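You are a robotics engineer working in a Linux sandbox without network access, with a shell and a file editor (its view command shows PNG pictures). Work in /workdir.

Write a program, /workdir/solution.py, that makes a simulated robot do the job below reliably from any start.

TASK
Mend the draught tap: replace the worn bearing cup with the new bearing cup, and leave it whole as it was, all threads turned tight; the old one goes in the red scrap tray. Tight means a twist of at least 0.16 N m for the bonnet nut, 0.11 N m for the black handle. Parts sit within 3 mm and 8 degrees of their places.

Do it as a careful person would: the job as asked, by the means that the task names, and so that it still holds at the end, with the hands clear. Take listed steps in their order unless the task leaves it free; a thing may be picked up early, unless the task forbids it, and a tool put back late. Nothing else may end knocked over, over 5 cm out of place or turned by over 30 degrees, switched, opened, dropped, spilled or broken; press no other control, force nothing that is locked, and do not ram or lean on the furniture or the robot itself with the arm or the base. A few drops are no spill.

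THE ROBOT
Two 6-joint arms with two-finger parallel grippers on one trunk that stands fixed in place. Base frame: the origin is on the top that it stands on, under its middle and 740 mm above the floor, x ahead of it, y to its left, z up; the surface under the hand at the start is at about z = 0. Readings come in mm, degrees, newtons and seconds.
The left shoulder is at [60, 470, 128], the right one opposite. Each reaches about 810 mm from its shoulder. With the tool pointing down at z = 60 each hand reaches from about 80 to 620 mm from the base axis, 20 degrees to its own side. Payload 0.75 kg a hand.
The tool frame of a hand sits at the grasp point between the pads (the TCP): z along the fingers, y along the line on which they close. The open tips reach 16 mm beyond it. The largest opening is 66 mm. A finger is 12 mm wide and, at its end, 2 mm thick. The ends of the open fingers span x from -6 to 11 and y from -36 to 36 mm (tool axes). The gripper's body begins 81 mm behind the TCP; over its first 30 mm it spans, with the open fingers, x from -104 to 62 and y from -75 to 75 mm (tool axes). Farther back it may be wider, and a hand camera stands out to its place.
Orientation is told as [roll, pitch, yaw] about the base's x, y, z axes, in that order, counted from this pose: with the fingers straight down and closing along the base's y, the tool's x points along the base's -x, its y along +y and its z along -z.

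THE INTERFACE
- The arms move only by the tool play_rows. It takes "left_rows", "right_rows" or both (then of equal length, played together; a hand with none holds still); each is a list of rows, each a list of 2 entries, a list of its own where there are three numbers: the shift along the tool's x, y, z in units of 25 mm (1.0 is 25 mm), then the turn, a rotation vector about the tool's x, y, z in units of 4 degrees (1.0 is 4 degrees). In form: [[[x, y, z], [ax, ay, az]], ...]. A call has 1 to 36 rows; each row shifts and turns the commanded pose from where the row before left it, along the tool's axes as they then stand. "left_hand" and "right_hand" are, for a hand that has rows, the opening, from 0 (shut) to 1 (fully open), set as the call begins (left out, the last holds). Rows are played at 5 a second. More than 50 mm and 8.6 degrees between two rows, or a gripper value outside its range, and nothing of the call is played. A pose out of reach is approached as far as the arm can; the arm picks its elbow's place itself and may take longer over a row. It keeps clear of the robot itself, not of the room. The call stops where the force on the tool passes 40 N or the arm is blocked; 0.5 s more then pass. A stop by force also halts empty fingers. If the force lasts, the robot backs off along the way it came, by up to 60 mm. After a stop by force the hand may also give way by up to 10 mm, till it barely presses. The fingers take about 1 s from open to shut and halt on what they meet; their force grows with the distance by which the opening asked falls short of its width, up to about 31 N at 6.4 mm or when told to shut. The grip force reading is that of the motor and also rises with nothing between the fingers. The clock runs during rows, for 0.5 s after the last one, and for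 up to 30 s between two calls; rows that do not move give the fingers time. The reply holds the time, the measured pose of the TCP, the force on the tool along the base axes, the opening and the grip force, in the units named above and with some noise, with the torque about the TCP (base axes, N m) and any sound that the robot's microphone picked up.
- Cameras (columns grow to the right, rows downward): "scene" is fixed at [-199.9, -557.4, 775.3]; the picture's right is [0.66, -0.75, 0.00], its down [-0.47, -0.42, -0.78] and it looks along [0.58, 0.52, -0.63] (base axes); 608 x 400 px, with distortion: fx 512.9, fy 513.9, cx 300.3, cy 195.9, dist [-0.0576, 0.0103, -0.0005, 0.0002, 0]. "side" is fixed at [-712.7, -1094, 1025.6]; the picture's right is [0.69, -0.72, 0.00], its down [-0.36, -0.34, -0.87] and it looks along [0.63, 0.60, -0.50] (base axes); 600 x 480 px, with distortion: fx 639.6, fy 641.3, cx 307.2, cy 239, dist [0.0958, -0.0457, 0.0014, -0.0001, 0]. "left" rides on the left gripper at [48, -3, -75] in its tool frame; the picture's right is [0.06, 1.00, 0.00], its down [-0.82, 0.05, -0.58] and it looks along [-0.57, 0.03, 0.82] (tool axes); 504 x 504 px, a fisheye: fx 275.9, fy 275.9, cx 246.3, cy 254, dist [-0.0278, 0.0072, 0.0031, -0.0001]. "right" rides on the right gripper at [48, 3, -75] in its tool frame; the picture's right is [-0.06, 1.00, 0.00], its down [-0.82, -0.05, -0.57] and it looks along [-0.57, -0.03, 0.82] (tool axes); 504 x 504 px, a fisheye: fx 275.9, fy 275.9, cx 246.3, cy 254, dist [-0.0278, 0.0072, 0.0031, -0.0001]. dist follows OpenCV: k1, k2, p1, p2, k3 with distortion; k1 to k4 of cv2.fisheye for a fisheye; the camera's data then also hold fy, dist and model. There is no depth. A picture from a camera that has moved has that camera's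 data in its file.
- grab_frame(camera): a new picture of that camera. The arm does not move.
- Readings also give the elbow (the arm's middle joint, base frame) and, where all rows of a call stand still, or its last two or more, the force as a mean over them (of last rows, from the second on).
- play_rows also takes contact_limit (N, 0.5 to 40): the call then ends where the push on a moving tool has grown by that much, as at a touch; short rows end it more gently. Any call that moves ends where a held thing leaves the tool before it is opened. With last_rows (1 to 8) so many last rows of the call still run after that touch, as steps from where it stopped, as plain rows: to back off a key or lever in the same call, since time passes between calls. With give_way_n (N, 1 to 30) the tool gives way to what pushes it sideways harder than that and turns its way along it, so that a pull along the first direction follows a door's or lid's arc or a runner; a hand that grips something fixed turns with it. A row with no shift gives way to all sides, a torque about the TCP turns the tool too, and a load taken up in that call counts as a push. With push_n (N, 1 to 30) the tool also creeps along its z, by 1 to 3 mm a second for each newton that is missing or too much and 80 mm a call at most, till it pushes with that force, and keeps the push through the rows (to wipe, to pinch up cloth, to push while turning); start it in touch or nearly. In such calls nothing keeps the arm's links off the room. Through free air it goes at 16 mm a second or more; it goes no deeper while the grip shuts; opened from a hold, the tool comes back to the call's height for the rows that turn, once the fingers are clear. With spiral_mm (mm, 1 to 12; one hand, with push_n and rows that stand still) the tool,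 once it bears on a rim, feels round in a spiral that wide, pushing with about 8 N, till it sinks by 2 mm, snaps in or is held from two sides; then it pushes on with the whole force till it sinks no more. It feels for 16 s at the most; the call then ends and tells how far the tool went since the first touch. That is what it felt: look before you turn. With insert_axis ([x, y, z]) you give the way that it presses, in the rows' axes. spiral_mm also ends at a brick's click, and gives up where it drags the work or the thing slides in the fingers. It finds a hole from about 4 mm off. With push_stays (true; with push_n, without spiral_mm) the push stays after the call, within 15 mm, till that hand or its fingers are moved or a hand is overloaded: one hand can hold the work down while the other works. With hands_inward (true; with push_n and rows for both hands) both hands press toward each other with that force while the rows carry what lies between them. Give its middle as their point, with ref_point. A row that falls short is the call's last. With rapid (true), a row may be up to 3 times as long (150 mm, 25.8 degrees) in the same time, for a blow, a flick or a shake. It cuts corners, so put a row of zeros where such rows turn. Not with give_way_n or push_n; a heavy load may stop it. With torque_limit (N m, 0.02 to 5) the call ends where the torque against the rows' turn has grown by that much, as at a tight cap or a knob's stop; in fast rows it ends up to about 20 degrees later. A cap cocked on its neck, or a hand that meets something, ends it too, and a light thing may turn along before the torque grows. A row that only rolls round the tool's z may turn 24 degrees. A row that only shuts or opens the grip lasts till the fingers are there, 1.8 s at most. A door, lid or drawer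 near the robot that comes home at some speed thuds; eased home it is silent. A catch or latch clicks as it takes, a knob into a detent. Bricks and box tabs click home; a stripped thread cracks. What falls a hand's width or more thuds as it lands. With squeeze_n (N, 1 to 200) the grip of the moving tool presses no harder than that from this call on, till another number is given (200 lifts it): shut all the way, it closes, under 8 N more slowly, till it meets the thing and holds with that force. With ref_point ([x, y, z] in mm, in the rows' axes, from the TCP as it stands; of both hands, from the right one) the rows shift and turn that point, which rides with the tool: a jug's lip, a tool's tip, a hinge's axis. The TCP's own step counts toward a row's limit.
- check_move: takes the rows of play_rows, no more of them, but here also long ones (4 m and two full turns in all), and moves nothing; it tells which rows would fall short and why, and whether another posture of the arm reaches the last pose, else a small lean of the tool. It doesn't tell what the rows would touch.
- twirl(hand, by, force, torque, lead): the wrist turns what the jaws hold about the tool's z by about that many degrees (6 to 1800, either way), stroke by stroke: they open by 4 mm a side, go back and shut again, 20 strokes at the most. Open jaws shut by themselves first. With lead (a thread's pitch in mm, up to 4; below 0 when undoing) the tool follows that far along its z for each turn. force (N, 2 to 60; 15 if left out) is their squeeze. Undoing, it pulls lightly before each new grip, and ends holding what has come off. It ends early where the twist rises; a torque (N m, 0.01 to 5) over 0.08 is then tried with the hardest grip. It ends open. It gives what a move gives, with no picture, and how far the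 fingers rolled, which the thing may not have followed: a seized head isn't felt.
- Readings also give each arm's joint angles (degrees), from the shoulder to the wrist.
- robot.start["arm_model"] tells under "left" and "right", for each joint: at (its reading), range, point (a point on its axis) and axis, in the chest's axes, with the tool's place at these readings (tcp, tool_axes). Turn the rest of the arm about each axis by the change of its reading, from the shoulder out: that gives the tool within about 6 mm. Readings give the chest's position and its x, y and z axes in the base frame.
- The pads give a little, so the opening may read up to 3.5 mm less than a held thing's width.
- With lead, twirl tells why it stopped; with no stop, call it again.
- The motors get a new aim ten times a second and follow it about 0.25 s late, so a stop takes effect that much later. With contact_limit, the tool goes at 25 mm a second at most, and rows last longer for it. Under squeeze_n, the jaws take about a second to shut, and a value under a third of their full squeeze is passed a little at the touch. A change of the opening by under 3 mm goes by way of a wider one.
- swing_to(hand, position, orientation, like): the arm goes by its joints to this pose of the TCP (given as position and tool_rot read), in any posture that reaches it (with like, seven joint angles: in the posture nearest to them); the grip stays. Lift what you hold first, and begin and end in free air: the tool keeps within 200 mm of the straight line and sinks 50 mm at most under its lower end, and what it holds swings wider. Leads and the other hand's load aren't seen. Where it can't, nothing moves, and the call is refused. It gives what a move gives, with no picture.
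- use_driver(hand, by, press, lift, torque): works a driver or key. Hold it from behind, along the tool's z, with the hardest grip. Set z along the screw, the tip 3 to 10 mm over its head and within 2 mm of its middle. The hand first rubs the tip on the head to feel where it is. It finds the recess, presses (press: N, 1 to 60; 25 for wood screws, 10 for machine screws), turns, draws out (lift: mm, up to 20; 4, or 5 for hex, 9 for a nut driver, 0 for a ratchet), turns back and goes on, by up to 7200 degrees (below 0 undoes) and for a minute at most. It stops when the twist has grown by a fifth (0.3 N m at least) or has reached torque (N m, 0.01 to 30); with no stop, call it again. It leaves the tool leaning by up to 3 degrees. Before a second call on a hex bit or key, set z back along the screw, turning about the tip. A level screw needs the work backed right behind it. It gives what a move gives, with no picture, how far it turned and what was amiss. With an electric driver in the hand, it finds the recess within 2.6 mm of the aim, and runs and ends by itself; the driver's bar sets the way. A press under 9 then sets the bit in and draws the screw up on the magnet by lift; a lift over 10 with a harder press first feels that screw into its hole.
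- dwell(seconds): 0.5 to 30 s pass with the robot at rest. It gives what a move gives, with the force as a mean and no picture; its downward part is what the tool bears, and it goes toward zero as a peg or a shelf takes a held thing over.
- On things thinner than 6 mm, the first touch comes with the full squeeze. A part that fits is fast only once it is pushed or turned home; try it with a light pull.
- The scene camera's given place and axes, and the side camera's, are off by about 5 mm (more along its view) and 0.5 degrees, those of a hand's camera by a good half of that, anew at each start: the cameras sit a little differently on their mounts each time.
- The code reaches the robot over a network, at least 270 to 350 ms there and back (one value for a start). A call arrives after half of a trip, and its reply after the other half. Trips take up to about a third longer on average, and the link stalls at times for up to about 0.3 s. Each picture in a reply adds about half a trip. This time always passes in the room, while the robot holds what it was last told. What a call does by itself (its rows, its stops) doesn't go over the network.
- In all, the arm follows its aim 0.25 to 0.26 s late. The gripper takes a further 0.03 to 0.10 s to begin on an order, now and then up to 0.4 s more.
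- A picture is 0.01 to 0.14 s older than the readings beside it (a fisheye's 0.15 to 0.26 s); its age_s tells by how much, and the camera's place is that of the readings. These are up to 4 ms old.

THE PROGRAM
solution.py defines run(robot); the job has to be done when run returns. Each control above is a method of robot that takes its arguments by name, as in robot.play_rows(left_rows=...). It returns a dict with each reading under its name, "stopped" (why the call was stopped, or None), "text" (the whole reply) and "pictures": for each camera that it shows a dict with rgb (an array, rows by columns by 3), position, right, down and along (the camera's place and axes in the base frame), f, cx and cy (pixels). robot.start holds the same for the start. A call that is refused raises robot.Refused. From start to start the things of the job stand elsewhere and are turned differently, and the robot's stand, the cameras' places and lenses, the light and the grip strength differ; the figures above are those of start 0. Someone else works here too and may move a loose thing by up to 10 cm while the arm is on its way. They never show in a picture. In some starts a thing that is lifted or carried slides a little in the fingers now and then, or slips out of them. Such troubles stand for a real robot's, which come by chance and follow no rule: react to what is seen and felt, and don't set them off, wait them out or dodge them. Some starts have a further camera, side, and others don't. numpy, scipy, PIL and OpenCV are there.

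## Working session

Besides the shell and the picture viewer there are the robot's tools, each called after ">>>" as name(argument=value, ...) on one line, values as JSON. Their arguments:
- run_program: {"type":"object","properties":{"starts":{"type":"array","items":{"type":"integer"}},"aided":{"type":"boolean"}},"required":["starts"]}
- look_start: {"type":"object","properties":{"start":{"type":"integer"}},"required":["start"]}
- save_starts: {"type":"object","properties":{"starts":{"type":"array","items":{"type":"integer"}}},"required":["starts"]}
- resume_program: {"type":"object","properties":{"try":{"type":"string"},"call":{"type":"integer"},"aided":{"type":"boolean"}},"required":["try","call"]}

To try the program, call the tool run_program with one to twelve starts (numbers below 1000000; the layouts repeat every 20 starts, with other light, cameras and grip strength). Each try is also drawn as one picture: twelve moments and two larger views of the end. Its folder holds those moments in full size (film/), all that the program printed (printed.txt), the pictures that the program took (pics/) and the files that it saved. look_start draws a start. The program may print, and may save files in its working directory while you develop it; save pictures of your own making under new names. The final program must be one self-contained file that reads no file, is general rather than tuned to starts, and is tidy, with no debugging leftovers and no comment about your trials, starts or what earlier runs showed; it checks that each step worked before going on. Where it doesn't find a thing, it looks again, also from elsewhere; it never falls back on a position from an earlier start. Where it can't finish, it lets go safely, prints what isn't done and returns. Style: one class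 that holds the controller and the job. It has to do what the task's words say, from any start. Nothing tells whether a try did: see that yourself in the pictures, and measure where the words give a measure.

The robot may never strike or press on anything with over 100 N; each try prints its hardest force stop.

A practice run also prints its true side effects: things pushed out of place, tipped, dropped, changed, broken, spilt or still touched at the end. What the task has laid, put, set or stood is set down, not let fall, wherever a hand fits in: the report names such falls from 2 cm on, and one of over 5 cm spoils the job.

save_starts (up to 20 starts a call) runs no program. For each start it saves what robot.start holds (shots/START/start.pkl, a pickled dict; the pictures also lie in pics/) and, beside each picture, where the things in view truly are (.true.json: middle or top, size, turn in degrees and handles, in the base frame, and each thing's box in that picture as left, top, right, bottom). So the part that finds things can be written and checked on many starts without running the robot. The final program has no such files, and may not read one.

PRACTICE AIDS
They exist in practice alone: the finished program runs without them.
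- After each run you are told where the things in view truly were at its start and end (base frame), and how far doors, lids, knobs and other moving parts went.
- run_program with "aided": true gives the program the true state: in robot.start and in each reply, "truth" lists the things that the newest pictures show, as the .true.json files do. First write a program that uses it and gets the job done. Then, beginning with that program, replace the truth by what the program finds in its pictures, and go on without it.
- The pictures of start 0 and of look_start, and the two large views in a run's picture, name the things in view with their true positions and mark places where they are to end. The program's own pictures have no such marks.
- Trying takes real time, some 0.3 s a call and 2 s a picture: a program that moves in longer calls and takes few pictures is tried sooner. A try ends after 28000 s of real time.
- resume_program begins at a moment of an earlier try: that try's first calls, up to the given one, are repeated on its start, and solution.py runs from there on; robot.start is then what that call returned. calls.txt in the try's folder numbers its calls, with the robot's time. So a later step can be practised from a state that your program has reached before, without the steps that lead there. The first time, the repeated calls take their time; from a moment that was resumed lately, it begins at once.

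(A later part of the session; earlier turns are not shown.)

>>> run_program(starts=[164,172,173,174,175,176,177,178,179,180,181,182], aided=true)

```text
start 164: the program ran to its end; ended at 1011 s after 505 calls; force stops 0; side effects: none; picture: runs/043_start164/film.png
truly, at the start (base frame, mm): new bearing cup middle [333.0, -218.0, 9.0], turned -79.0 degrees; brass collar middle [345.0, 70.0, 130.0], turned -90.0 degrees; bonnet nut middle [345.0, 70.0, 109.0], turned -90.0 degrees; black handle middle [345.0, 70.0, 174.0], turned -90.0 degrees; tap scrap top [375.0, -56.0, 4.0], turned -84.0 degrees; red scrap tray middle [375.0, -56.0, 14.0], turned -84.0 degrees; peg board middle [345.0, 320.0, 16.0], turned -90.0 degrees; leaflet middle [603.0, -216.0, 133.0], turned -99.0 degrees
truly, at the end (base frame, mm): new bearing cup middle [345.0, 70.0, 103.0], turned -68.0 degrees; brass collar middle [345.0, 70.0, 130.0], turned -90.0 degrees; bonnet nut middle [345.0, 70.0, 109.0], turned -41.0 degrees; black handle middle [345.0, 70.0, 174.0], turned -104.0 degrees; worn bearing cup middle [377.0, -60.0, 13.0], turned -57.0 degrees; tap scrap top [376.0, -57.0, 4.0], turned -85.0 degrees; peg board middle [345.0, 320.0, 16.0], turned -90.0 degrees; leaflet middle [603.0, -216.0, 133.0], turned -99.0 degrees

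start 172: the program ran to its end; ended at 985 s after 481 calls; force stops 0; side effects: none; picture: runs/043_start172/film.png
truly, at the start (base frame, mm): new bearing cup middle [249.0, -122.0, 9.0], turned -133.0 degrees; brass collar middle [245.0, -30.0, 130.0], turned -90.0 degrees; bonnet nut middle [245.0, -30.0, 109.0], turned -90.0 degrees; black handle middle [245.0, -30.0, 174.0], turned -90.0 degrees; tap scrap top [206.0, -290.0, 4.0], turned 140.0 degrees; leaflet middle [474.0, -260.0, 133.0], turned -106.0 degrees; red scrap tray middle [206.0, -290.0, 14.0], turned 140.0 degrees; peg board middle [245.0, 220.0, 16.0], turned -90.0 degrees
truly, at the end (base frame, mm): new bearing cup middle [245.0, -30.0, 103.0], turned -94.0 degrees; brass collar middle [245.0, -30.0, 130.0], turned -76.0 degrees; bonnet nut middle [245.0, -30.0, 109.0], turned 67.0 degrees; black handle middle [245.0, -30.0, 174.0], turned -36.0 degrees; worn bearing cup middle [210.0, -288.0, 13.0], turned -135.0 degrees; tap scrap top [209.0, -292.0, 4.0], turned 140.0 degrees; red scrap tray middle [209.0, -292.0, 14.0], turned 140.0 degrees; leaflet middle [474.0, -260.0, 133.0], turned -106.0 degrees; peg board middle [245.0, 220.0, 16.0], turned -90.0 degrees

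start 173: the program ran to its end; ended at 1185 s after 582 calls; force stops 0; side effects: none; picture: runs/043_start173/film.png
truly, at the start (base frame, mm): new bearing cup middle [308.0, 131.0, 9.0], turned 32.0 degrees; brass collar middle [345.0, 20.0, 130.0], turned -90.0 degrees; bonnet nut middle [345.0, 20.0, 109.0], turned -90.0 degrees; black handle middle [345.0, 20.0, 174.0], turned -90.0 degrees; tap scrap top [344.0, -223.0, 4.0], turned -14.0 degrees; red scrap tray middle [344.0, -223.0, 14.0], turned -14.0 degrees; peg board middle [345.0, 270.0, 16.0], turned -90.0 degrees; leaflet middle [628.0, -176.0, 133.0], turned -92.0 degrees
truly, at the end (base frame, mm): new bearing cup middle [345.0, 20.0, 103.0], turned -31.0 degrees; brass collar middle [345.0, 20.0, 130.0], turned -90.0 degrees; bonnet nut middle [345.0, 20.0, 109.0], turned -103.0 degrees; black handle middle [345.0, 20.0, 174.0], turned -85.0 degrees; worn bearing cup middle [349.0, -223.0, 13.0], turned -56.0 degrees; tap scrap top [344.0, -223.0, 4.0], turned -14.0 degrees; peg board middle [345.0, 270.0, 16.0], turned -90.0 degrees; red scrap tray middle [344.0, -223.0, 14.0], turned -14.0 degrees
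Trying again: the bonnet nut left the fingers.

start 174: the program ran to its end; ended at 984 s after 463 calls; force stops 0; side effects: none; picture: runs/043_start174/film.png
truly, at the start (base frame, mm): new bearing cup middle [348.0, 161.0, 9.0], turned 24.0 degrees; brass collar middle [345.0, 70.0, 130.0], turned -90.0 degrees; bonnet nut middle [345.0, 70.0, 109.0], turned -90.0 degrees; black handle middle [345.0, 70.0, 174.0], turned -90.0 degrees; tap scrap top [231.0, -100.0, 4.0], turned -123.0 degrees; red scrap tray middle [231.0, -100.0, 14.0], turned -123.0 degrees; peg board middle [345.0, 320.0, 16.0], turned -90.0 degrees; leaflet middle [595.0, -99.0, 133.0], turned -92.0 degrees
truly, at the end (base frame, mm): new bearing cup middle [345.0, 70.0, 103.0], turned -26.0 degrees; brass collar middle [345.0, 70.0, 130.0], turned -91.0 degrees; bonnet nut middle [345.0, 70.0, 109.0], turned -31.0 degrees; black handle middle [345.0, 70.0, 174.0], turned -89.0 degrees; worn bearing cup middle [231.0, -104.0, 13.0], turned -74.0 degrees; tap scrap top [232.0, -102.0, 4.0], turned -123.0 degrees; peg board middle [345.0, 320.0, 16.0], turned -90.0 degrees; red scrap tray middle [232.0, -102.0, 14.0], turned -123.0 degrees

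start 175: the program ran to its end; ended at 1054 s after 500 calls; force stops 0; side effects: none; picture: runs/043_start175/film.png
truly, at the start (base frame, mm): new bearing cup middle [331.0, 54.0, 9.0], turned -127.0 degrees; brass collar middle [345.0, -30.0, 130.0], turned -90.0 degrees; bonnet nut middle [345.0, -30.0, 109.0], turned -90.0 degrees; black handle middle [345.0, -30.0, 174.0], turned -90.0 degrees; tap scrap top [223.0, -132.0, 4.0], turned 97.0 degrees; red scrap tray middle [223.0, -132.0, 14.0], turned 97.0 degrees; peg board middle [345.0, 220.0, 16.0], turned -90.0 degrees; leaflet middle [528.0, -318.0, 133.0], turned -82.0 degrees
truly, at the end (base frame, mm): ball lever middle [345.0, -30.0, 111.0], turned -94.0 degrees; new bearing cup middle [345.0, -30.0, 103.0], turned 86.0 degrees; brass collar middle [345.0, -30.0, 130.0], turned -92.0 degrees; bonnet nut middle [345.0, -30.0, 109.0], turned -35.0 degrees; black handle middle [345.0, -30.0, 174.0], turned -70.0 degrees; worn bearing cup middle [224.0, -130.0, 13.0], turned -104.0 degrees; tap scrap top [223.0, -132.0, 4.0], turned 97.0 degrees; leaflet middle [528.0, -318.0, 133.0], turned -82.0 degrees; peg board middle [345.0, 220.0, 16.0], turned -90.0 degrees; red scrap tray middle [223.0, -132.0, 14.0], turned 97.0 degrees

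start 176: the program ran to its end; ended at 950 s after 462 calls; force stops 0; side effects: none; picture: runs/043_start176/film.png
truly, at the start (base frame, mm): new bearing cup middle [479.0, 39.0, 9.0], turned 70.0 degrees; brass collar middle [345.0, 70.0, 130.0], turned -90.0 degrees; bonnet nut middle [345.0, 70.0, 109.0], turned -90.0 degrees; black handle middle [345.0, 70.0, 174.0], turned -90.0 degrees; tap scrap top [419.0, -44.0, 4.0], turned 7.0 degrees; peg board middle [345.0, 320.0, 16.0], turned -90.0 degrees; red scrap tray middle [419.0, -44.0, 14.0], turned 7.0 degrees; leaflet middle [617.0, -103.0, 133.0], turned -93.0 degrees
truly, at the end (base frame, mm): new bearing cup middle [345.0, 70.0, 103.0], turned -58.0 degrees; brass collar middle [345.0, 70.0, 130.0], turned -91.0 degrees; bonnet nut middle [345.0, 70.0, 109.0], turned -59.0 degrees; black handle middle [345.0, 70.0, 174.0], turned -90.0 degrees; worn bearing cup middle [424.0, -50.0, 13.0], turned -57.0 degrees; tap scrap top [419.0, -44.0, 4.0], turned 7.0 degrees; peg board middle [345.0, 320.0, 16.0], turned -90.0 degrees

start 177: the program ran to its end; ended at 964 s after 483 calls; force stops 0; side effects: none; picture: runs/043_start177/film.png
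truly, at the start (base frame, mm): new bearing cup middle [285.0, -84.0, 9.0], turned 88.0 degrees; brass collar middle [345.0, 70.0, 130.0], turned -90.0 degrees; bonnet nut middle [345.0, 70.0, 109.0], turned -90.0 degrees; black handle middle [345.0, 70.0, 174.0], turned -90.0 degrees; tap scrap top [407.0, -76.0, 4.0], turned 29.0 degrees; peg board middle [345.0, 320.0, 16.0], turned -90.0 degrees; red scrap tray middle [407.0, -76.0, 14.0], turned 29.0 degrees; leaflet middle [635.0, -124.0, 133.0], turned -99.0 degrees
truly, at the end (base frame, mm): new bearing cup middle [345.0, 70.0, 103.0], turned 63.0 degrees; brass collar middle [345.0, 70.0, 130.0], turned -89.0 degrees; bonnet nut middle [345.0, 70.0, 109.0], turned -126.0 degrees; black handle middle [345.0, 70.0, 174.0], turned -97.0 degrees; worn bearing cup middle [407.0, -80.0, 13.0], turned -58.0 degrees; tap scrap top [406.0, -75.0, 4.0], turned 29.0 degrees; peg board middle [345.0, 320.0, 16.0], turned -90.0 degrees

start 178: the program ran to its end; ended at 943 s after 469 calls; force stops 0; side effects: none; picture: runs/043_start178/film.png
truly, at the start (base frame, mm): new bearing cup middle [459.0, 118.0, 9.0], turned 64.0 degrees; brass collar middle [345.0, 70.0, 130.0], turned -90.0 degrees; bonnet nut middle [345.0, 70.0, 109.0], turned -90.0 degrees; black handle middle [345.0, 70.0, 174.0], turned -90.0 degrees; tap scrap top [212.0, -127.0, 4.0], turned -87.0 degrees; red scrap tray middle [212.0, -127.0, 14.0], turned -87.0 degrees; peg board middle [345.0, 320.0, 16.0], turned -90.0 degrees; leaflet middle [478.0, -273.0, 133.0], turned -84.0 degrees
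truly, at the end (base frame, mm): new bearing cup middle [345.0, 70.0, 103.0], turned 87.0 degrees; brass collar middle [345.0, 70.0, 130.0], turned -88.0 degrees; bonnet nut middle [345.0, 70.0, 109.0], turned -64.0 degrees; black handle middle [345.0, 70.0, 174.0], turned -84.0 degrees; worn bearing cup middle [210.0, -130.0, 13.0], turned -73.0 degrees; tap scrap top [212.0, -127.0, 4.0], turned -87.0 degrees; peg board middle [345.0, 320.0, 16.0], turned -90.0 degrees; leaflet middle [478.0, -273.0, 133.0], turned -84.0 degrees; red scrap tray middle [212.0, -127.0, 14.0], turned -87.0 degrees

start 179: the program ran to its end; ended at 1040 s after 506 calls; force stops 0; side effects: none; picture: runs/043_start179/film.png
truly, at the start (base frame, mm): new bearing cup middle [410.0, -90.0, 9.0], turned 45.0 degrees; brass collar middle [345.0, 70.0, 130.0], turned -90.0 degrees; bonnet nut middle [345.0, 70.0, 109.0], turned -90.0 degrees; black handle middle [345.0, 70.0, 174.0], turned -90.0 degrees; tap scrap top [277.0, -96.0, 4.0], turned 51.0 degrees; red scrap tray middle [277.0, -96.0, 14.0], turned 51.0 degrees; peg board middle [345.0, 320.0, 16.0], turned -90.0 degrees; leaflet middle [625.0, -90.0, 133.0], turned -92.0 degrees
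truly, at the end (base frame, mm): new bearing cup middle [345.0, 70.0, 103.0], turned 41.0 degrees; brass collar middle [345.0, 70.0, 130.0], turned -90.0 degrees; bonnet nut middle [345.0, 70.0, 109.0], turned -43.0 degrees; black handle middle [345.0, 70.0, 174.0], turned -88.0 degrees; worn bearing cup middle [277.0, -96.0, 13.0], turned -73.0 degrees; tap scrap top [277.0, -95.0, 4.0], turned 51.0 degrees; peg board middle [345.0, 320.0, 16.0], turned -90.0 degrees

start 180: the program ran to its end; ended at 1053 s after 515 calls; force stops 0; side effects: none; picture: runs/043_start180/film.png
truly, at the start (base frame, mm): new bearing cup middle [401.0, -24.0, 9.0], turned 54.0 degrees; brass collar middle [345.0, 70.0, 130.0], turned -90.0 degrees; bonnet nut middle [345.0, 70.0, 109.0], turned -90.0 degrees; black handle middle [345.0, 70.0, 174.0], turned -90.0 degrees; tap scrap top [208.0, -101.0, 4.0], turned 129.0 degrees; red scrap tray middle [208.0, -101.0, 14.0], turned 129.0 degrees; peg board middle [345.0, 320.0, 16.0], turned -90.0 degrees; leaflet middle [595.0, -271.0, 133.0], turned -100.0 degrees
truly, at the end (base frame, mm): new bearing cup middle [345.0, 70.0, 103.0], turned 64.0 degrees; brass collar middle [345.0, 70.0, 130.0], turned -90.0 degrees; bonnet nut middle [345.0, 70.0, 109.0], turned -36.0 degrees; black handle middle [345.0, 70.0, 174.0], turned -87.0 degrees; worn bearing cup middle [206.0, -103.0, 13.0], turned -72.0 degrees; tap scrap top [208.0, -101.0, 4.0], turned 129.0 degrees; peg board middle [345.0, 320.0, 16.0], turned -90.0 degrees; leaflet middle [595.0, -271.0, 133.0], turned -100.0 degrees

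start 181: the program ran to its end; ended at 1068 s after 531 calls; force stops 0; side effects: none; picture: runs/043_start181/film.png
truly, at the start (base frame, mm): new bearing cup middle [357.0, -129.0, 9.0], turned 139.0 degrees; brass collar middle [245.0, 20.0, 130.0], turned -90.0 degrees; bonnet nut middle [245.0, 20.0, 109.0], turned -90.0 degrees; black handle middle [245.0, 20.0, 174.0], turned -90.0 degrees; tap scrap top [255.0, -270.0, 4.0], turned -90.0 degrees; red scrap tray middle [255.0, -270.0, 14.0], turned -90.0 degrees; peg board middle [245.0, 270.0, 16.0], turned -90.0 degrees; leaflet middle [549.0, -196.0, 133.0], turned -89.0 degrees
truly, at the end (base frame, mm): new bearing cup middle [245.0, 20.0, 103.0], turned 161.0 degrees; brass collar middle [245.0, 20.0, 130.0], turned -91.0 degrees; bonnet nut middle [245.0, 20.0, 109.0], turned -32.0 degrees; black handle middle [245.0, 20.0, 174.0], turned -61.0 degrees; worn bearing cup middle [258.0, -271.0, 13.0], turned -134.0 degrees; tap scrap top [255.0, -270.0, 4.0], turned -90.0 degrees; peg board middle [245.0, 270.0, 16.0], turned -90.0 degrees; red scrap tray middle [255.0, -270.0, 14.0], turned -90.0 degrees; leaflet middle [549.0, -196.0, 133.0], turned -89.0 degrees

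start 182: the program ran to its end; ended at 1056 s after 510 calls; force stops 0; side effects: none; picture: runs/043_start182/film.png
truly, at the start (base frame, mm): new bearing cup middle [393.0, -75.0, 9.0], turned 140.0 degrees; brass collar middle [345.0, 70.0, 130.0], turned -90.0 degrees; bonnet nut middle [345.0, 70.0, 109.0], turned -90.0 degrees; black handle middle [345.0, 70.0, 174.0], turned -90.0 degrees; tap scrap top [247.0, -130.0, 4.0], turned 34.0 degrees; red scrap tray middle [247.0, -130.0, 14.0], turned 34.0 degrees; peg board middle [345.0, 320.0, 16.0], turned -90.0 degrees; leaflet middle [605.0, -188.0, 133.0], turned -108.0 degrees
truly, at the end (base frame, mm): new bearing cup middle [345.0, 70.0, 103.0], turned 78.0 degrees; brass collar middle [345.0, 70.0, 130.0], turned -90.0 degrees; bonnet nut middle [345.0, 70.0, 109.0], turned -41.0 degrees; black handle middle [345.0, 70.0, 174.0], turned -91.0 degrees; worn bearing cup middle [248.0, -133.0, 13.0], turned -74.0 degrees; tap scrap top [247.0, -130.0, 4.0], turned 34.0 degrees; peg board middle [345.0, 320.0, 16.0], turned -90.0 degrees; red scrap tray middle [247.0, -130.0, 14.0], turned 34.0 degrees
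```

```bash
cd /workdir; ls; wc -l src/*.py; cat dev/build.sh; ls runs | tail -15
```

```text
dev
pics
runs
shots
solution.py
src
start0
   86 src/00_head.py
  266 src/10_geom.py
  270 src/20_cam.py
  223 src/25_parts.py
  307 src/30_arm.py
  556 src/40_job.py
 1708 total
#!/bin/bash
# build.sh [extra] : development build with logging ; build.sh final : the clean program
cd /workdir
if [ "$1" = final ]; then cat src/*.py > solution.py; else cat src/*.py dev/hooks.py ${1:+dev/$1} > solution.py; fi
python3 -c "import ast;ast.parse(open('solution.py').read())"; python3 -m pyflakes solution.py 2>/dev/null | head
041_start169
041_start170
041_start171
043_start164
043_start172
043_start173
043_start174
043_start175
043_start176
043_start177
043_start178
043_start179
043_start180
043_start181
043_start182
```

```bash
cd /workdir; cat src/00_head.py src/10_geom.py
```

```text
"""Replace the bearing cup of the draught tap.

All lengths are in mm. Work is planned in the bench frame: its origin is on the table under the
lever, x runs from the spout to the back plate, z is up. Each arm keeps a Kalman estimate of its
own errors (joint offsets, sag, camera mount, place of the bench) from pictures of the tap's plate.
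"""
import itertools
from collections import namedtuple
from types import SimpleNamespace

import cv2
import numpy as np
from scipy import ndimage
from scipy.spatial.transform import Rotation

HANDS = ("left", "right")
JOINTS = [0, 1, 3, 4, 5, 6]
UP = np.array([0.0, 0.0, 1.0])
FINGERS_DOWN = np.diag([-1.0, 1.0, -1.0])
FULL_OPENING = 66.0
TIP = 16.4          # from the TCP to the fingertips
WRIST = 199.7       # from the TCP back to the wrist's centre
REACH = 596.0       # from the shoulder to the wrist's centre, with the elbow still bent
ROLL_END = 165.0    # degrees that the wrist may roll either way

# An arm's errors: joint offsets, camera mount, sag per N m, and the base's place on the bench.
OFFSETS, MOUNT, SAG, BASE = slice(0, 6), slice(6, 12), slice(12, 16), slice(16, 22)
ERROR_SPREAD = np.r_[np.radians([1, 1, 1, 2.5, 2.5, 4]), np.radians([0.45] * 3), 2.5, 2.5, 4,
                     np.radians([0.2, 0.2, 0.4, 0.4]), np.radians([0.3, 0.3, 4]), 30, 30, 5]
PLAY_SPREAD = np.r_[np.radians([0.08] * 3), 0.35, 0.35, 0.35]

# The least and the most by which a free hand comes to rest off its aim, as a turn and a shift.
DROOP = np.array([[-0.05, -0.05, -0.05, -9, -9, -7], [0.05, 0.05, 0.05, 9, 9, 20]])

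# The tap and its stand.
PLATE = (-54.8, 75.8, -55.3, 55.3, 5.7)
SCREWS = np.array([[-43.8, -44, 5.7], [-43.8, 44, 5.7], [63.2, 44, 5.7], [63.2, -44, 5.7]])
HALF_TURN = np.array([[-1, 0, 0, 20.2], [0, -1, 0, 0], [0, 0, 1, 0], [0, 0, 0, 1]])
TRAY = (-60, 60, -45, 45, 28)
LEVER_TOP = 150.0
PITCH = 1.5
TILT = 40.0         # degrees that the hand leans to one side, then the other, to turn a part over

# Tints are bounds on red / green, blue / green and green, with the table's colour as 1.
WHITE = ((1.09, 1.75), (0.95, 1.6), (0.8, 9))
RED = ((2.4, 99), (0.85, 9), (0, 9))
PINK = ((1.7, 99), (0.98, 9), (0, 9))

# A part's heights count from its foot. face: the radius on its top at which its tint shows.
# seat: the foot's height in the whole tap. grip, width: the TCP's height and the opening where the fingers hold it.
# rims: radius, height, bearing from the camera and half width of the arcs that show as edges; width 0 is both flanks.
# thread: degrees that it surely turns freely, N m to tighten it by, and the height at which its bore begins.
Thread = namedtuple("Thread", "run twist mouth")
Part = namedtuple("Part", "name radius height face seat grip width rims tint shiny thread", defaults=[False, None])
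CUP_RIMS = ((9, 16.2, 180, 85), (5.3, 17, 0, 70), (8.9, 0.3, 0, 80))
NEW_CUP = Part("new bearing cup", 9, 17, 6.6, 95, 26.5, 17, CUP_RIMS, WHITE, True)
WORN_CUP = Part("worn bearing cup", 9, 17, 6.6, 95, 26.5, 17, CUP_RIMS, ((1.5, 2.7), (0.35, 0.95), (0.1, 9)))
WASHER = Part("friction washer", 11, 7, 7.8, 112, 17, 21, ((10.8, 6.3, 180, 85), (5.85, 7, 0, 70), (10.7, 0, 0, 80)), RED)
NUT = Part("bonnet nut", 17, 30, 10.9, 93, 24, 33, ((14.6, 29.7, 0, 180), (6.5, 29.8, 0, 180)),
           ((1.1, 1.7), (1.05, 2), (0.08, 9)), True, Thread(960, 0.23, 26))
COLLAR = Part("brass collar", 10, 12, 7.2, 124, 18.5, 19.3, ((9.6, 10.9, 180, 85), (5.25, 11, 0, 70), (10.1, 0.8, 0, 80)),
              ((1.1, 2.7), (0, 0.85), (0.1, 9)), True)
HANDLE = Part("black handle", 13, 75, 6.1, 137, 50, 21.5,
              ((10.8, 75, 180, 75), (12.4, 62.3, 0, 60), (12.1, 56.9, 0, 60), (9.8, 15.4, 0, 70))
              + tuple((8.1 + 0.07 * z, z, 90, 0) for z in range(22, 44, 4)),
              ((1.1, 2), (1.0, 2), (0, 1)), False, Thread(1260, 0.16, 0))
LEVER = Part("lever", 4.75, LEVER_TOP, 0, 0, 0, 9.5,
             ((3.7, 150, 0, 180),) + tuple((4.75, z, 90, 0) for z in range(138, 148)), None)
UPTURNED_NUT = NUT._replace(rims=((16.6, 30.6, 0, 180), (13.8, 30.6, 0, 180), (6.5, 3, 180, 90)))

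# Places to look round from, in the base frame: x, y toward the arm's own side, z and yaw.
LOOKOUTS = ((250, 230, 290, -10), (270, 170, 290, -60), (270, 150, 290, -120),
            (330, 330, 290, -25), (200, 90, 280, -15), (400, 200, 280, -100), (300, 330, 290, -165))

# The chart of the table.
CELL = 5.0
CHART = np.stack(np.meshgrid(np.arange(-400, 450, CELL), np.arange(-600, 600, CELL), [0.0], indexing="ij"), -1)[:, :, 0]


class Mishap(Exception):
    """A step went wrong and may be tried again."""


class Unfinished(Exception):
    """The job cannot go on."""


# ---------------------------------------------------------------- geometry

def rotation(vector):
    return cv2.Rodrigues(np.asarray(vector, float))[0]


def rotvec(matrix):
    return Rotation.from_matrix(matrix).as_rotvec()


def frame(axes=np.eye(3), origin=(0, 0, 0)):
    pose = np.eye(4)
    pose[:3, :3], pose[:3, 3] = axes, origin
    return pose


def nudged(pose, change):
    """The pose turned about its origin by change[:3] and shifted by change[3:], in outer axes."""
    return frame(rotation(change[:3]) @ pose[:3, :3], pose[:3, 3] + change[3:])


def shifted(pose, shift):
    return frame(pose[:3, :3], pose[:3, 3] + shift)


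def difference(pose, other):
    """The change that nudges other onto pose."""
    return np.r_[rotvec(pose[:3, :3] @ other[:3, :3].T), pose[:3, 3] - other[:3, 3]]


def apply(pose, points):
    return np.asarray(points, float) @ pose[:3, :3].T + pose[:3, 3]


def unit(vectors):
    return vectors / (np.linalg.norm(vectors, axis=-1, keepdims=True) + 1e-12)


def level_distance(points, other):
    return np.linalg.norm((np.asarray(points, float) - other)[..., :2], axis=-1)


def shortfall(value, wanted):
    return np.maximum(0, wanted - value)


def square_up(matrix):
    u, _, v = np.linalg.svd(np.asarray(matrix, float))
    return u @ v


def upright(point, yaw):
    """A tool pose with the fingers straight down."""
    return frame(rotation(UP * np.radians(yaw)) @ FINGERS_DOWN, point)


def tilted(part, middle, yaw, tilt):
    """A tool pose that holds a part's middle between the fingertips, tilted about the line on which they close."""
    axes = rotation(UP * np.radians(yaw)) @ rotation([0, np.radians(tilt), 0]) @ FINGERS_DOWN
    return frame(axes, middle) @ frame(origin=[-3, 0, min(part.radius - 3.5, part.height / 2 + 1, 10) - TIP])


def held_pose(middle, up, height):
    """A part's pose in the tool's frame, from a point at some height over its foot and the way that is up for it."""
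    up = unit(up * [1, 0, 1])
    return frame(np.transpose([np.cross([0, 1, 0], up), [0, 1, 0], up]), middle * [1, 0, 1] - up * height)


def bearing_of(vector):
    return np.degrees(np.arctan2(vector[1], vector[0]))


def ways_across(axis, *tilts):
    """Yaws at which the fingers close across a part's axis, each paired with these tilts."""
    yaws = (bearing_of(axis), bearing_of(axis) + 180) if abs(axis[2]) < 0.5 else range(0, 360, 30)
    return list(itertools.product(yaws, tilts))


def jacobian(function, x, steps):
    base = function(x)
    return np.stack([(function(x + step) - base) / step.sum() for step in np.diag(steps)], -1)


def robust_fit(residuals, x, steps, mean, information, scale, rounds=5):
    """Gauss-Newton with Cauchy weights and a Gaussian prior; gives the estimate and its covariance."""
    for _ in range(rounds):
        r, slope = residuals(x), jacobian(residuals, x, steps)
        weighted = slope.T / (1 + (r / scale) ** 2)
        covariance = np.linalg.inv(weighted @ slope + information)
        x = x - covariance @ (weighted @ r + information @ (x - mean))
    return x, covariance


def rectangle(x0, x1, y0, y1, z, spacing):
    """Points on a level rectangle's sides, clear of its corners, with their outward normals."""
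    points, normals = [], []
    corners = np.array([[x0, y0, z], [x1, y0, z], [x1, y1, z], [x0, y1, z], [x0, y0, z]], float)
    for a, b in zip(corners, corners[1:]):
        length, along = np.linalg.norm(b - a), unit(b - a)
        for s in np.linspace(4, length - 4, int(length / spacing)):
            points.append(a + s * along)
            normals.append(np.cross(along, UP))
    return np.array(points), np.array(normals)


# ---------------------------------------------------------------- arm model

def make_arm(start, hand):
    model, chest = start["arm_model"][hand], np.array(start["chest position"], float)
    side = 1 if hand == "left" else -1
    camera_axes = [[0.0599 * side, -0.8167, -0.574], [0.9982, 0.0491 * side, 0.0344 * side], [0, -0.575, 0.8181]]
    return SimpleNamespace(
        name=hand, side=side,
        zero=np.radians(np.array(model["at"])[JOINTS]),
        limits=np.radians(np.array(model["range"])[JOINTS]),
        points=np.array(model["point"])[JOINTS] + chest,
        axes=unit(np.array(model["axis"])[JOINTS]),
        home=frame(square_up(np.transpose(model["tool_axes"])), np.array(model["tcp"]) + chest),
        camera=frame(square_up(camera_axes), [47.7, -3.0 * side, -75.4]),
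        bench=np.eye(4), errors=np.zeros(len(ERROR_SPREAD)), covariance=np.diag(ERROR_SPREAD ** 2),
        joints=np.radians(np.array(start[hand + "_joint angles"])[JOINTS]),
        droop=np.zeros(6), drag=np.zeros(6), part=None, hold=None, width=0.0, oriented=False, studied=False, parked=False)


def forward(arm, joints):
    """The tool pose at these joint angles, and a point and the axis of each joint."""
    pose, points, axes = np.eye(4), [], []
    for point, axis, angle in zip(arm.points, arm.axes, joints - arm.zero):
        points.append(apply(pose, point))
        axes.append(pose[:3, :3] @ axis)
        turn = rotation(axis * angle)
        pose = pose @ frame(turn, point - turn @ point)
    return pose @ arm.home, np.array(points), np.array(axes)


def inverse(arm, pose, guess):
    """The joint angles near guess that reach the pose, or None."""
    joints = np.array(guess, float)
    for _ in range(40):
        reached, points, axes = forward(arm, joints)
        miss = difference(pose, reached)
        if np.abs(miss[:3]).max() < 1e-6 and np.abs(miss[3:]).max() < 1e-3:
            return joints
        slope = np.vstack([axes.T, np.cross(axes, reached[:3, 3] - points).T])
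        step = np.linalg.lstsq(slope, miss, rcond=None)[0]
        joints += step / max(1, np.abs(step).max() / 0.3)
    return None


def joint_errors(arm, joints, errors):
    """How far the true joint angles lie from the read ones: fixed offsets plus sag under weight."""
    pose, points, axes = forward(arm, joints)
    centres = np.array([points[1] + points[2], points[2] + points[4], points[4] + pose[:3, 3]]) / 2
    weights = np.outer([-0.008, -0.007, -0.010], UP)
    loads = [np.cross(centres[k:] - points[j], weights[k:]).sum(0) @ axes[j]
             for j, k in ((1, 0), (2, 1), (3, 2), (4, 2))]
    return errors[OFFSETS] + np.r_[0, errors[SAG] * loads, 0]


def base_pose(arm, errors):
    return frame(rotation(errors[BASE][:3]), errors[BASE][3:]) @ arm.bench


def true_tool(arm, joints, errors):
    return base_pose(arm, errors) @ forward(arm, joints + joint_errors(arm, joints, errors))[0]


def true_camera(arm, joints, errors):
    return true_tool(arm, joints, errors) @ nudged(arm.camera, errors[MOUNT])


def joints_for(arm, pose, guess):
    """The joint readings at which the tool truly has this bench pose, or None."""
    joints = inverse(arm, np.linalg.inv(base_pose(arm, arm.errors)) @ pose, guess)
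    return None if joints is None else joints - joint_errors(arm, joints, arm.errors)


def learn(arm, slope, prior, change, posterior):
    """Fold a fit of some quantities that depend on the errors into the arm's estimate."""
    gain = arm.covariance @ slope.T @ np.linalg.inv(prior)
    arm.errors = arm.errors + gain @ change
    covariance = arm.covariance - gain @ (prior - posterior) @ gain.T
    arm.covariance = (covariance + covariance.T) / 2


# ---------------------------------------------------------------- reach and paths

def shoulder(arm):
    return apply(base_pose(arm, arm.errors), arm.points[1])


def lean_of(pose):
    return np.degrees(np.arccos(min(1, abs(pose[2, 2]))))


def within_reach(arm, pose, pivot=None):
    """The pose, leaned outward about a point (or the TCP) no more than the arm needs to reach it."""
    pivot, root = pose[:3, 3] if pivot is None else pivot, shoulder(arm)
    axis = unit(np.cross(pivot - root, UP))
    for lean in np.radians(np.arange(0, 50, 0.5)):
        turn = rotation(axis * lean)
        leaned = frame(turn, pivot - turn @ pivot) @ pose
        if np.linalg.norm(apply(leaned, [0, 0, -WRIST]) - root) <= REACH:
            break
    return leaned


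def off_table(pose, part):
    """The pose, raised as far as keeps the fingertips beside the part from the table."""
    tips = apply(pose, list(itertools.product((-1, 9), (-part.radius - 8, part.radius + 8), [TIP])))
    return shifted(pose, UP * shortfall(tips[:, 2].min(), 0.5))


def posture(arm, pose):
    """The joint readings, elbow up and within their ranges, at which the tool has this bench pose, or None."""
    local = np.linalg.inv(base_pose(arm, arm.errors)) @ pose
    x, y, _ = apply(local, [0, 0, -WRIST]) - arm.points[1]
    guess = np.r_[-arm.side * np.arctan2(y, x), np.radians([10, 70, 0, 100, 0])]
    unrolled, _, axes = forward(arm, guess)
    guess[5] = np.arctan2(np.cross(unrolled[:3, 1], local[:3, 1]) @ axes[5], unrolled[:3, 1] @ local[:3, 1])
    joints = joints_for(arm, pose, guess)
    if joints is None:
        return None
    joints = (joints + np.pi) % (2 * np.pi) - np.pi
    inside = (joints > arm.limits[:, 0] + 0.06) & (joints < arm.limits[:, 1] - 0.06)
    return joints if inside.all() else None


def rows_needed(start, end, pace):
    change = difference(end, start)
    return max(np.linalg.norm(change[3:]) / pace, np.degrees(np.linalg.norm(change[:3])) / 8)


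def line(start, end, pace):
    """Poses from just after start to end, pace mm and 8 degrees apart at most."""
    count = int(np.ceil(max(1, rows_needed(start, end, pace))))
    return [nudged(start, difference(end, start) * (k + 1) / count) for k in range(count)]


def joint_line(arm, start, end, pace):
    """Joint angles from just after start to end, between which the tool goes pace mm and 8 degrees at most."""
    poses = [forward(arm, joints)[0] for joints in np.linspace(start, end, 7)]
    count = int(np.ceil(max(1, 6.3 * max(rows_needed(a, b, pace) for a, b in zip(poses, poses[1:])))))
    return list(np.linspace(start, end, count + 1)[1:])


def shrinking_spiral(arm, aim, rows=14):
    """Aims that shake the joints' friction out, so that the tool comes to rest close to the aim."""
    outward = unit((aim[:3, 3] - arm.points[1]) * [1, 1, 0])
    across = 5 * np.cross(UP, outward) + 8 * UP
    return [shifted(aim, (6 * outward * np.cos(k * np.pi / 2) + across * np.sin(k * np.pi / 2)) * (1 - k / rows))
            for k in range(rows + 1)]


def gripper_points(opening):
    """Points on the gripper's rail, its rear bracket, its camera, the wrist and the fingers, in the tool's frame."""
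    points = [[x, y, -81] for x in (-27, 0, 27) for y in np.linspace(-75, 75, 9)]
    points += [[x, y, -88] for x in np.linspace(-104, -44, 4) for y in (-25, 0, 25)]
    points += [[x, y, -63] for x in (45, 66) for y in (-14, 14)]
    points += [[x, y, -WRIST] for x in (-35, 35) for y in (-35, 35)]
    for up, side, outer in itertools.product(np.linspace(0, 1, 9), (-1, 1), (0, 1)):
        y = side * (opening / 2 + outer * (3 + 39 * up ** 1.5))
        points += [[x, y, TIP - 97 * up] for x in np.linspace(-6 - 14 * up, 11 + 20 * up, 2 + 2 * outer)]
    return np.array(points, float)
```

```bash
cd /workdir; cat src/30_arm.py; cat dev/z1.py
```

```text
class TapMender:
    """The controller of both arms, and the job."""

    def __init__(self, robot):
        self.robot = robot
        self.arms = [make_arm(robot.start, hand) for hand in HANDS]
        self.note(robot.start)
        for arm in self.arms:
            arm.aim = arm.read
            mounted = make_view(robot.start["pictures"][arm.name]).pose @ np.linalg.inv(arm.camera)
            arm.camera_offset = mounted[:3, 3] - arm.read[:3, 3]
        self.steps = ([(self.strip, part) for part in (HANDLE, COLLAR, NUT, WASHER)] + [(self.scrap, WORN_CUP)]
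                      + [(self.refit, part) for part in (NEW_CUP, WASHER, NUT, COLLAR, HANDLE)] + [(self.straighten, HANDLE)])
        self.work = None
        self.stack = {WORN_CUP, WASHER, NUT, COLLAR, HANDLE}
        self.places = {}
        self.barred = []
        self.last_seen = np.zeros(3)
        self.tray = None
        self.overviews = []
        self.table_votes, self.paper_votes = np.zeros((2,) + CHART.shape[:2])
        self.from_things = self.from_paper = np.full(CHART.shape[:2], 500.0)

    # ------------------------------------------------------------ readings and rows

    def note(self, reply):
        for arm in self.arms:
            if arm.name + "_position" in reply:
                turn = Rotation.from_euler("xyz", reply[arm.name + "_tool_rot"], degrees=True).as_matrix()
                arm.read = frame(turn @ FINGERS_DOWN, reply[arm.name + "_position"])
                coarse = np.radians(np.array(reply[arm.name + "_joint angles"])[JOINTS])
                fine = inverse(arm, arm.read, coarse)
                arm.joints = coarse if fine is None else fine
                arm.opening = reply[arm.name + "_opening"]
                arm.force = np.array(reply[arm.name + "_force"])
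                arm.twist = reply[arm.name + "_torque"][2]

    def call(self, control, **arguments):
        reply = getattr(self.robot, control)(**arguments)
        self.note(reply)
        return reply

    def base(self):
        """Where the robot's base is on the bench."""
        return base_pose(self.arms[0], self.arms[0].errors)

    def tool(self, arm):
        """Where the tool truly is on the bench."""
        return true_tool(arm, arm.joints, arm.errors)

    def foot(self, arm):
        """Where the held part's foot is on the bench."""
        return (self.tool(arm) @ arm.hold)[:3, 3]

    def play(self, arm, aims, opening=None):
        """Play one row for each aim. A stop, an arm that stays behind, or the loss of the held part is a mishap."""
        options = {} if opening is None else {arm.name + "_hand": float(np.clip(opening / FULL_OPENING, 0, 1))}
        arm.parked = False
        for first in range(0, len(aims), 36):
            rows = []
            for aim in aims[first:first + 36]:
                step, arm.aim = np.linalg.inv(arm.aim) @ aim, aim
                rows.append([(step[:3, 3] / 25).tolist(), (np.degrees(rotvec(step[:3, :3])) / 4).tolist()])
            stopped = self.call("play_rows", **{arm.name + "_rows": rows}, **options)["stopped"]
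            if not stopped and rows_needed(arm.read, arm.aim, 32) > 1.25:
                stopped = "it does not follow its aim"
            if stopped:
                arm.aim = arm.read
            if arm.part and arm.opening < arm.width - 5:
                part, arm.part = arm.part, None
                self.last_seen = self.foot(arm)
                raise Mishap(f"the {part.name} left the fingers")
            if stopped:
                self.barred.append(self.tool(arm))
                raise Mishap(f"the {arm.name} arm was stopped: {stopped}")

    def shift(self, arm, shift, pace=10):
        self.play(arm, line(arm.aim, shifted(arm.aim, shift), pace))

    def roll(self, arm, degrees, pitch=0.0, pace=23.9, rest=0):
        """Roll about the tool's axis, anticlockwise from above, rising by a pitch for each turn."""
        count = int(np.ceil(abs(degrees) / pace + 1e-6))
        aims = [arm.aim @ frame(rotation(-UP * np.radians(angle)), -UP * pitch * angle / 360)
                for angle in np.linspace(0, degrees, count + 1)[1:]]
        self.play(arm, aims + aims[-1:] * rest)

    def rolled(self, arm):
        """How far the wrist is rolled, anticlockwise from above, in degrees."""
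        return arm.side * np.degrees(arm.joints[5])

    # ------------------------------------------------------------ moves on the bench

    def aim_for(self, arm, pose):
        joints = joints_for(arm, pose, arm.joints)
        if joints is None:
            raise Mishap(f"a pose is out of the {arm.name} arm's reach")
        return forward(arm, joints)[0]

    def tool_for(self, arm, point, yaw):
        """The tool pose that brings the TCP, or the held part's foot, upright to a point."""
        if arm.part is None:
            return within_reach(arm, upright(point, yaw))
        return within_reach(arm, frame(rotation(UP * np.radians(yaw)), point) @ np.linalg.inv(arm.hold), point)

    def move(self, arm, pose, offset=None, pace=20):
        """Go to a bench pose in a straight line, with the aim set off by what the arm is known to miss."""
        aim = nudged(self.aim_for(arm, pose), arm.droop if offset is None else offset)
        self.play(arm, line(arm.aim, aim, pace))

    def rise(self, arm, height, pace=12):
        """Go straight up until the TCP is at this height."""
        pose = self.tool(arm)
        pivot = self.foot(arm) if arm.part else pose[:3, 3]
        lift = UP * max(0, height - pose[2, 3])
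        self.move(arm, within_reach(arm, shifted(pose, lift), pivot + lift), arm.droop - arm.drag, pace)

    def settle_at(self, arm, pose, within=0.7, tries=4):
        """Come to rest at a bench pose, correcting the aim by what the readings still miss."""
        goal = self.aim_for(arm, pose)
        for _ in range(tries):
            aim = nudged(goal, arm.droop)
            self.play(arm, line(arm.aim, aim, 7) + shrinking_spiral(arm, aim))
            miss = difference(goal, arm.read)
            if miss[5] < -4 and arm.force[2] > 11:
                raise Mishap(f"the {arm.name} hand meets something on its way down")
            arm.droop = np.clip(arm.droop + miss * [0.7, 0.7, 0.7, 1, 1, 1], *DROOP)
            if np.linalg.norm(miss[3:] * [1, 1, 0.5]) < within:
                break

    def lower_to(self, arm, pose, top=20, within=1.5):
        """Come down on a bench pose in steps, each of which corrects what the one before missed.
        Gives the offset with which the aim should go on downward. A pose that is not reached stays barred;
        it is no mishap where the table stops the fingertips a little short."""
        def above(height):
            pivot = (pose @ arm.hold if arm.part else pose)[:3, 3] + UP * height
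            return within_reach(arm, shifted(pose, UP * height), pivot)
        self.barred.append(pose)
        self.settle_at(arm, above(top), within)
        on_table = pose[2, 3] < 90
        offset = arm.droop + arm.drag * on_table
        for step, height in enumerate((10, 4) + (0,) * 7):
            self.move(arm, above(height), offset, 5)
            miss = difference(self.aim_for(arm, above(height)), arm.read)
            offset = offset + miss * [0.3, 0.3, 0.3, 0.8, 0.8, 0.6] * (1 if height else 0.7)
            if arm.force[2] > 18:
                break
            if height == 4 and on_table:
                arm.drag = np.clip(offset - arm.droop, *-DROOP[::-1])
            slack = 1.5 + 0.25 * step
            if height == 0 and (arm.part or (abs(miss[5]) < slack and level_distance(miss[3:], 0) < slack + 0.5)):
                self.barred.pop()
                return offset
        if not on_table or abs(miss[5]) > 7 or level_distance(miss[3:], 0) > 5:
            raise Mishap(f"the {arm.name} hand does not come to its place")
        return offset

    def feel_down(self, arm, height):
        """Go on down in small steps until the held part rests, as it should at this height, then ease off.
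        The less the hand bears and the higher it is, the more steps it must stand still for."""
        heights = [self.foot(arm)[2]]
        lowest = height - max(12, self.tool(arm)[2, 3] - TIP - heights[0])
        while arm.force[2] < 17:
            still = 6 if arm.force[2] < 3.5 else 3 if heights[-1] > height + 2.5 else 2
            if len(heights) > still and heights[-1 - still] - heights[-1] < 1.6:
                break
            self.shift(arm, -2.5 * UP)
            heights.append(self.foot(arm)[2])
            if heights[-1] < lowest:
                raise Mishap(f"the {arm.part.name} found no rest")
        self.shift(arm, 5 * UP)

    def room(self, points, without=None):
        """How far each point is from the things on the table, apart from one part. The leaflet leans away from the robot."""
        base, height = self.base(), points[..., 2]
        posts = [(np.zeros(3), 17, 125), (np.zeros(3), 13, 212 if HANDLE in self.stack else LEVER_TOP), (base[:3, 3], 60, 1000)]
        posts += [([x, 0, 0], 22, 92) for x in (-27, 25, 42)] + [([62, y, 0], 6, 94) for y in range(-24, 25, 8)]
        posts += [(shoulder(arm), 80, 1000) for arm in self.arms if arm.oriented]
        posts += [(foot, part.radius, part.height) for part, foot in self.places.items() if part is not without]
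        solids = [(level_distance(points, foot) - radius, top) for foot, radius, top in posts]
        solids += [(on_chart(self.from_things, points), 32),
                   (on_chart(self.from_paper, points - 0.45 * height[..., None] * base[:3, 0]), 270)]
        return np.min([np.where((aside > 0) & (height > top), np.hypot(aside, height - top), np.maximum(aside, height - top))
                       for aside, top in solids], 0)

    def bars(self, pose):
        """How often the hand has been stopped, or has missed its grip, near this pose."""
        return sum(rows_needed(pose, other, 8) < 3 for other in self.barred)

    def hand_points(self, arm):
        points = gripper_points(arm.opening)
        if arm.part is None:
            return points
        return np.vstack([points, apply(arm.hold, circle(arm.part.radius, 0, np.arange(6)))])

    def travel(self, arm, pose, opening=None):
        """Go to a pose in the open along the clearest of some routes."""
        goal = posture(arm, pose)
        if goal is None:
            raise Mishap(f"a pose is out of the {arm.name} arm's reach")
        ends, points, best = (self.tool(arm), pose), self.hand_points(arm), None
        heights = np.array([0, 100, 180]) + arm.hold[2, 3] if arm.part else (0, 130, 200, 260)
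        for height, back in itertools.product(heights, (0, 110)) if arm.oriented else [(0, 0)]:
            corners = [posture(arm, within_reach(arm, shifted(end, UP * shortfall(end[2, 3], height)
                                                              + back * unit((shoulder(arm) - end[:3, 3]) * [1, 1, 0]))))
                       for end in ends if back or end[2, 3] < height]
            if any(corner is None for corner in corners):
                continue
            route = [arm.joints]
            for corner in corners + [goal]:
                route += joint_line(arm, route[-1], corner, 30 if arm.part else 40) + [corner]
            tools = [true_tool(arm, joints, arm.errors) for joints in route]
            swept = np.array([apply(tool, points) for tool in tools])
            gaps = np.minimum(self.room(swept), swept[..., 2] + 10).min(1)
            cost = (shortfall(gaps[:, None], [45, 20, 10]) ** 2 @ [1, 3, 100] + 15).sum() + 3000 * sum(map(self.bars, tools))
            if best is None or cost < best[0]:
                best = (cost, route)
        aims = [nudged(forward(arm, joints)[0], arm.droop) for joints in best[1][1:]]
        self.play(arm, line(arm.aim, aims[0], 45) + aims[1:], opening)

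    def before_chest(self, arm, x, y, z, yaw):
        """A bench pose given in the base frame, with y and yaw counted toward the arm's own side."""
        return within_reach(arm, base_pose(arm, arm.errors) @ upright([x, arm.side * y, z], arm.side * yaw))

    def park(self, arm):
        if not arm.parked:
            self.travel(arm, self.before_chest(arm, 280, 440, 300, 0))
            arm.parked = True

    def use(self, arm):
        """Clear the bench of the other arm, and let this one learn its errors if it has not yet."""
        self.park(self.other(arm))
        if arm.oriented and not arm.studied:
            self.study(arm)
        return arm

    def other(self, arm):
        return next(other for other in self.arms if other is not arm)

    # ------------------------------------------------------------ looking

    def picture(self, arm):
        """A picture from the hand's camera, once the arm has come to rest."""
        view = make_view(self.call("grab_frame", camera=arm.name)["pictures"][arm.name])
        fine = inverse(arm, shifted(view.pose @ np.linalg.inv(arm.camera), -arm.camera_offset), arm.joints)
        view.joints, view.opening = arm.joints if fine is None else fine, arm.opening
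        return view

    def look(self, arm):
        view = self.picture(arm)
        locate(arm, view)
        return view

    def chart(self, view):
        """Add what a picture shows of the free table, the leaflet and the tray to the chart."""
        pixels = project(view, CHART)
        colour = sample(view.colour, pixels)
        seen = in_picture(view, pixels) & (level_distance(CHART, view.pose[:3, 3]) < 1.9 * view.pose[2, 3])
        self.table_votes += seen & is_table(colour)
        self.paper_votes += seen & has_tint(colour, WHITE)
        if self.tray is None:
            self.spot_tray(view)
        apart = (level_distance(CHART, 0) > 85) & (level_distance(CHART, self.base()[:3, 3]) > 160)
        white = ndimage.binary_closing((self.paper_votes > self.table_votes) & apart, iterations=2)
        paper = ndimage.binary_dilation(ndimage.binary_opening(white, iterations=4), iterations=3, mask=white)
        plate = ((CHART[..., :2] > PLATE[0:4:2]) & (CHART[..., :2] < PLATE[1:4:2])).all(-1)
        self.from_things = distance_to(ndimage.binary_opening(self.table_votes == 0) | plate)
        self.from_paper = distance_to(paper) - distance_to(~paper)
        self.overviews.append(view)

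    def spot_tray(self, view):
        """Take the tray's place from a picture, if it shows there."""
        self.tray = find_tray(view)
        if self.tray is not None:
            self.table_votes[level_distance(CHART, self.tray) < 50] = 0

    def orient(self, arm):
        """Look round from above until the camera's mount is known and the tap is found."""
        self.use(arm)
        views, mounted = [], False
        for place in LOOKOUTS:
            self.travel(arm, self.before_chest(arm, *place))
            views.append(self.picture(arm))
            mounted = mounted or (len(views) >= 3 and fit_mount(arm, views))
            if mounted and find_tap(arm, views):
                arm.oriented = True
                for view in views:
                    self.chart(view)
                return
        raise Unfinished(f"the {arm.name} hand's camera did not find the tap")

    def study(self, arm):
        """Look at the tap's plate from several sides and heights to learn the arm's errors."""
        home = shoulder(arm)
        beyond = shortfall(530, level_distance(home, 0))
        seen = 0
        for bearing, distance, height in ((0, 150, 230), (0, 165, 100), (45, 155, 150), (20, 150, 220),
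                                          (-40, 160, 135), (-35, 150, 230)):
            angle = np.arctan2(home[1], home[0]) + arm.side * np.radians(bearing)
            self.travel(arm, self.tool_for(arm, circle(distance + beyond / 2, height, angle), np.degrees(angle) + 180))
            view = self.look(arm)
            seen += view.fit is not None
            self.chart(view)
        if seen < 3:
            raise Unfinished(f"the {arm.name} hand's camera cannot make out the tap's plate")
        arm.studied = True



_Dev_play = Dev.play
def _play(self, arm, aims, opening=None):
    key = (arm.part and arm.part.name, self.steps[0][0].__name__ if self.steps else '')
    if not hasattr(self, 'drops'):
        self.rng = np.random.default_rng(int(abs(self.robot.start['left_position'][0] * self.robot.start['right_position'][2]) * 100) + int(self.robot.start['pictures']['left']['rgb'].sum()))
        choices = [(p.name, 'strip') for p in (HANDLE, COLLAR, NUT, WASHER)] + [(WORN_CUP.name, 'scrap')] + [(p.name, 'refit') for p in (NEW_CUP, WASHER, NUT, COLLAR, HANDLE)]
        self.drops = [choices[k] for k in self.rng.choice(10, 4, replace=False)]
        print('DROPS', self.drops)
    if key in self.drops and self.stackname[-1] == 'travel' and 'turn_over' not in self.stackname and len(aims) > 4:
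        self.drops.remove(key)
        k = int(self.rng.integers(1, len(aims)))
        _Dev_play(self, arm, aims[:k], opening)
        part, arm.part = arm.part, None
        print('DROPPING', key, 'at', self.foot(arm))
        _Dev_play(self, arm, aims[k:k + 2], part.width + 10)
        arm.part = part
        return _Dev_play(self, arm, [arm.aim], 0)
    return _Dev_play(self, arm, aims, opening)
Dev.play = _play
```

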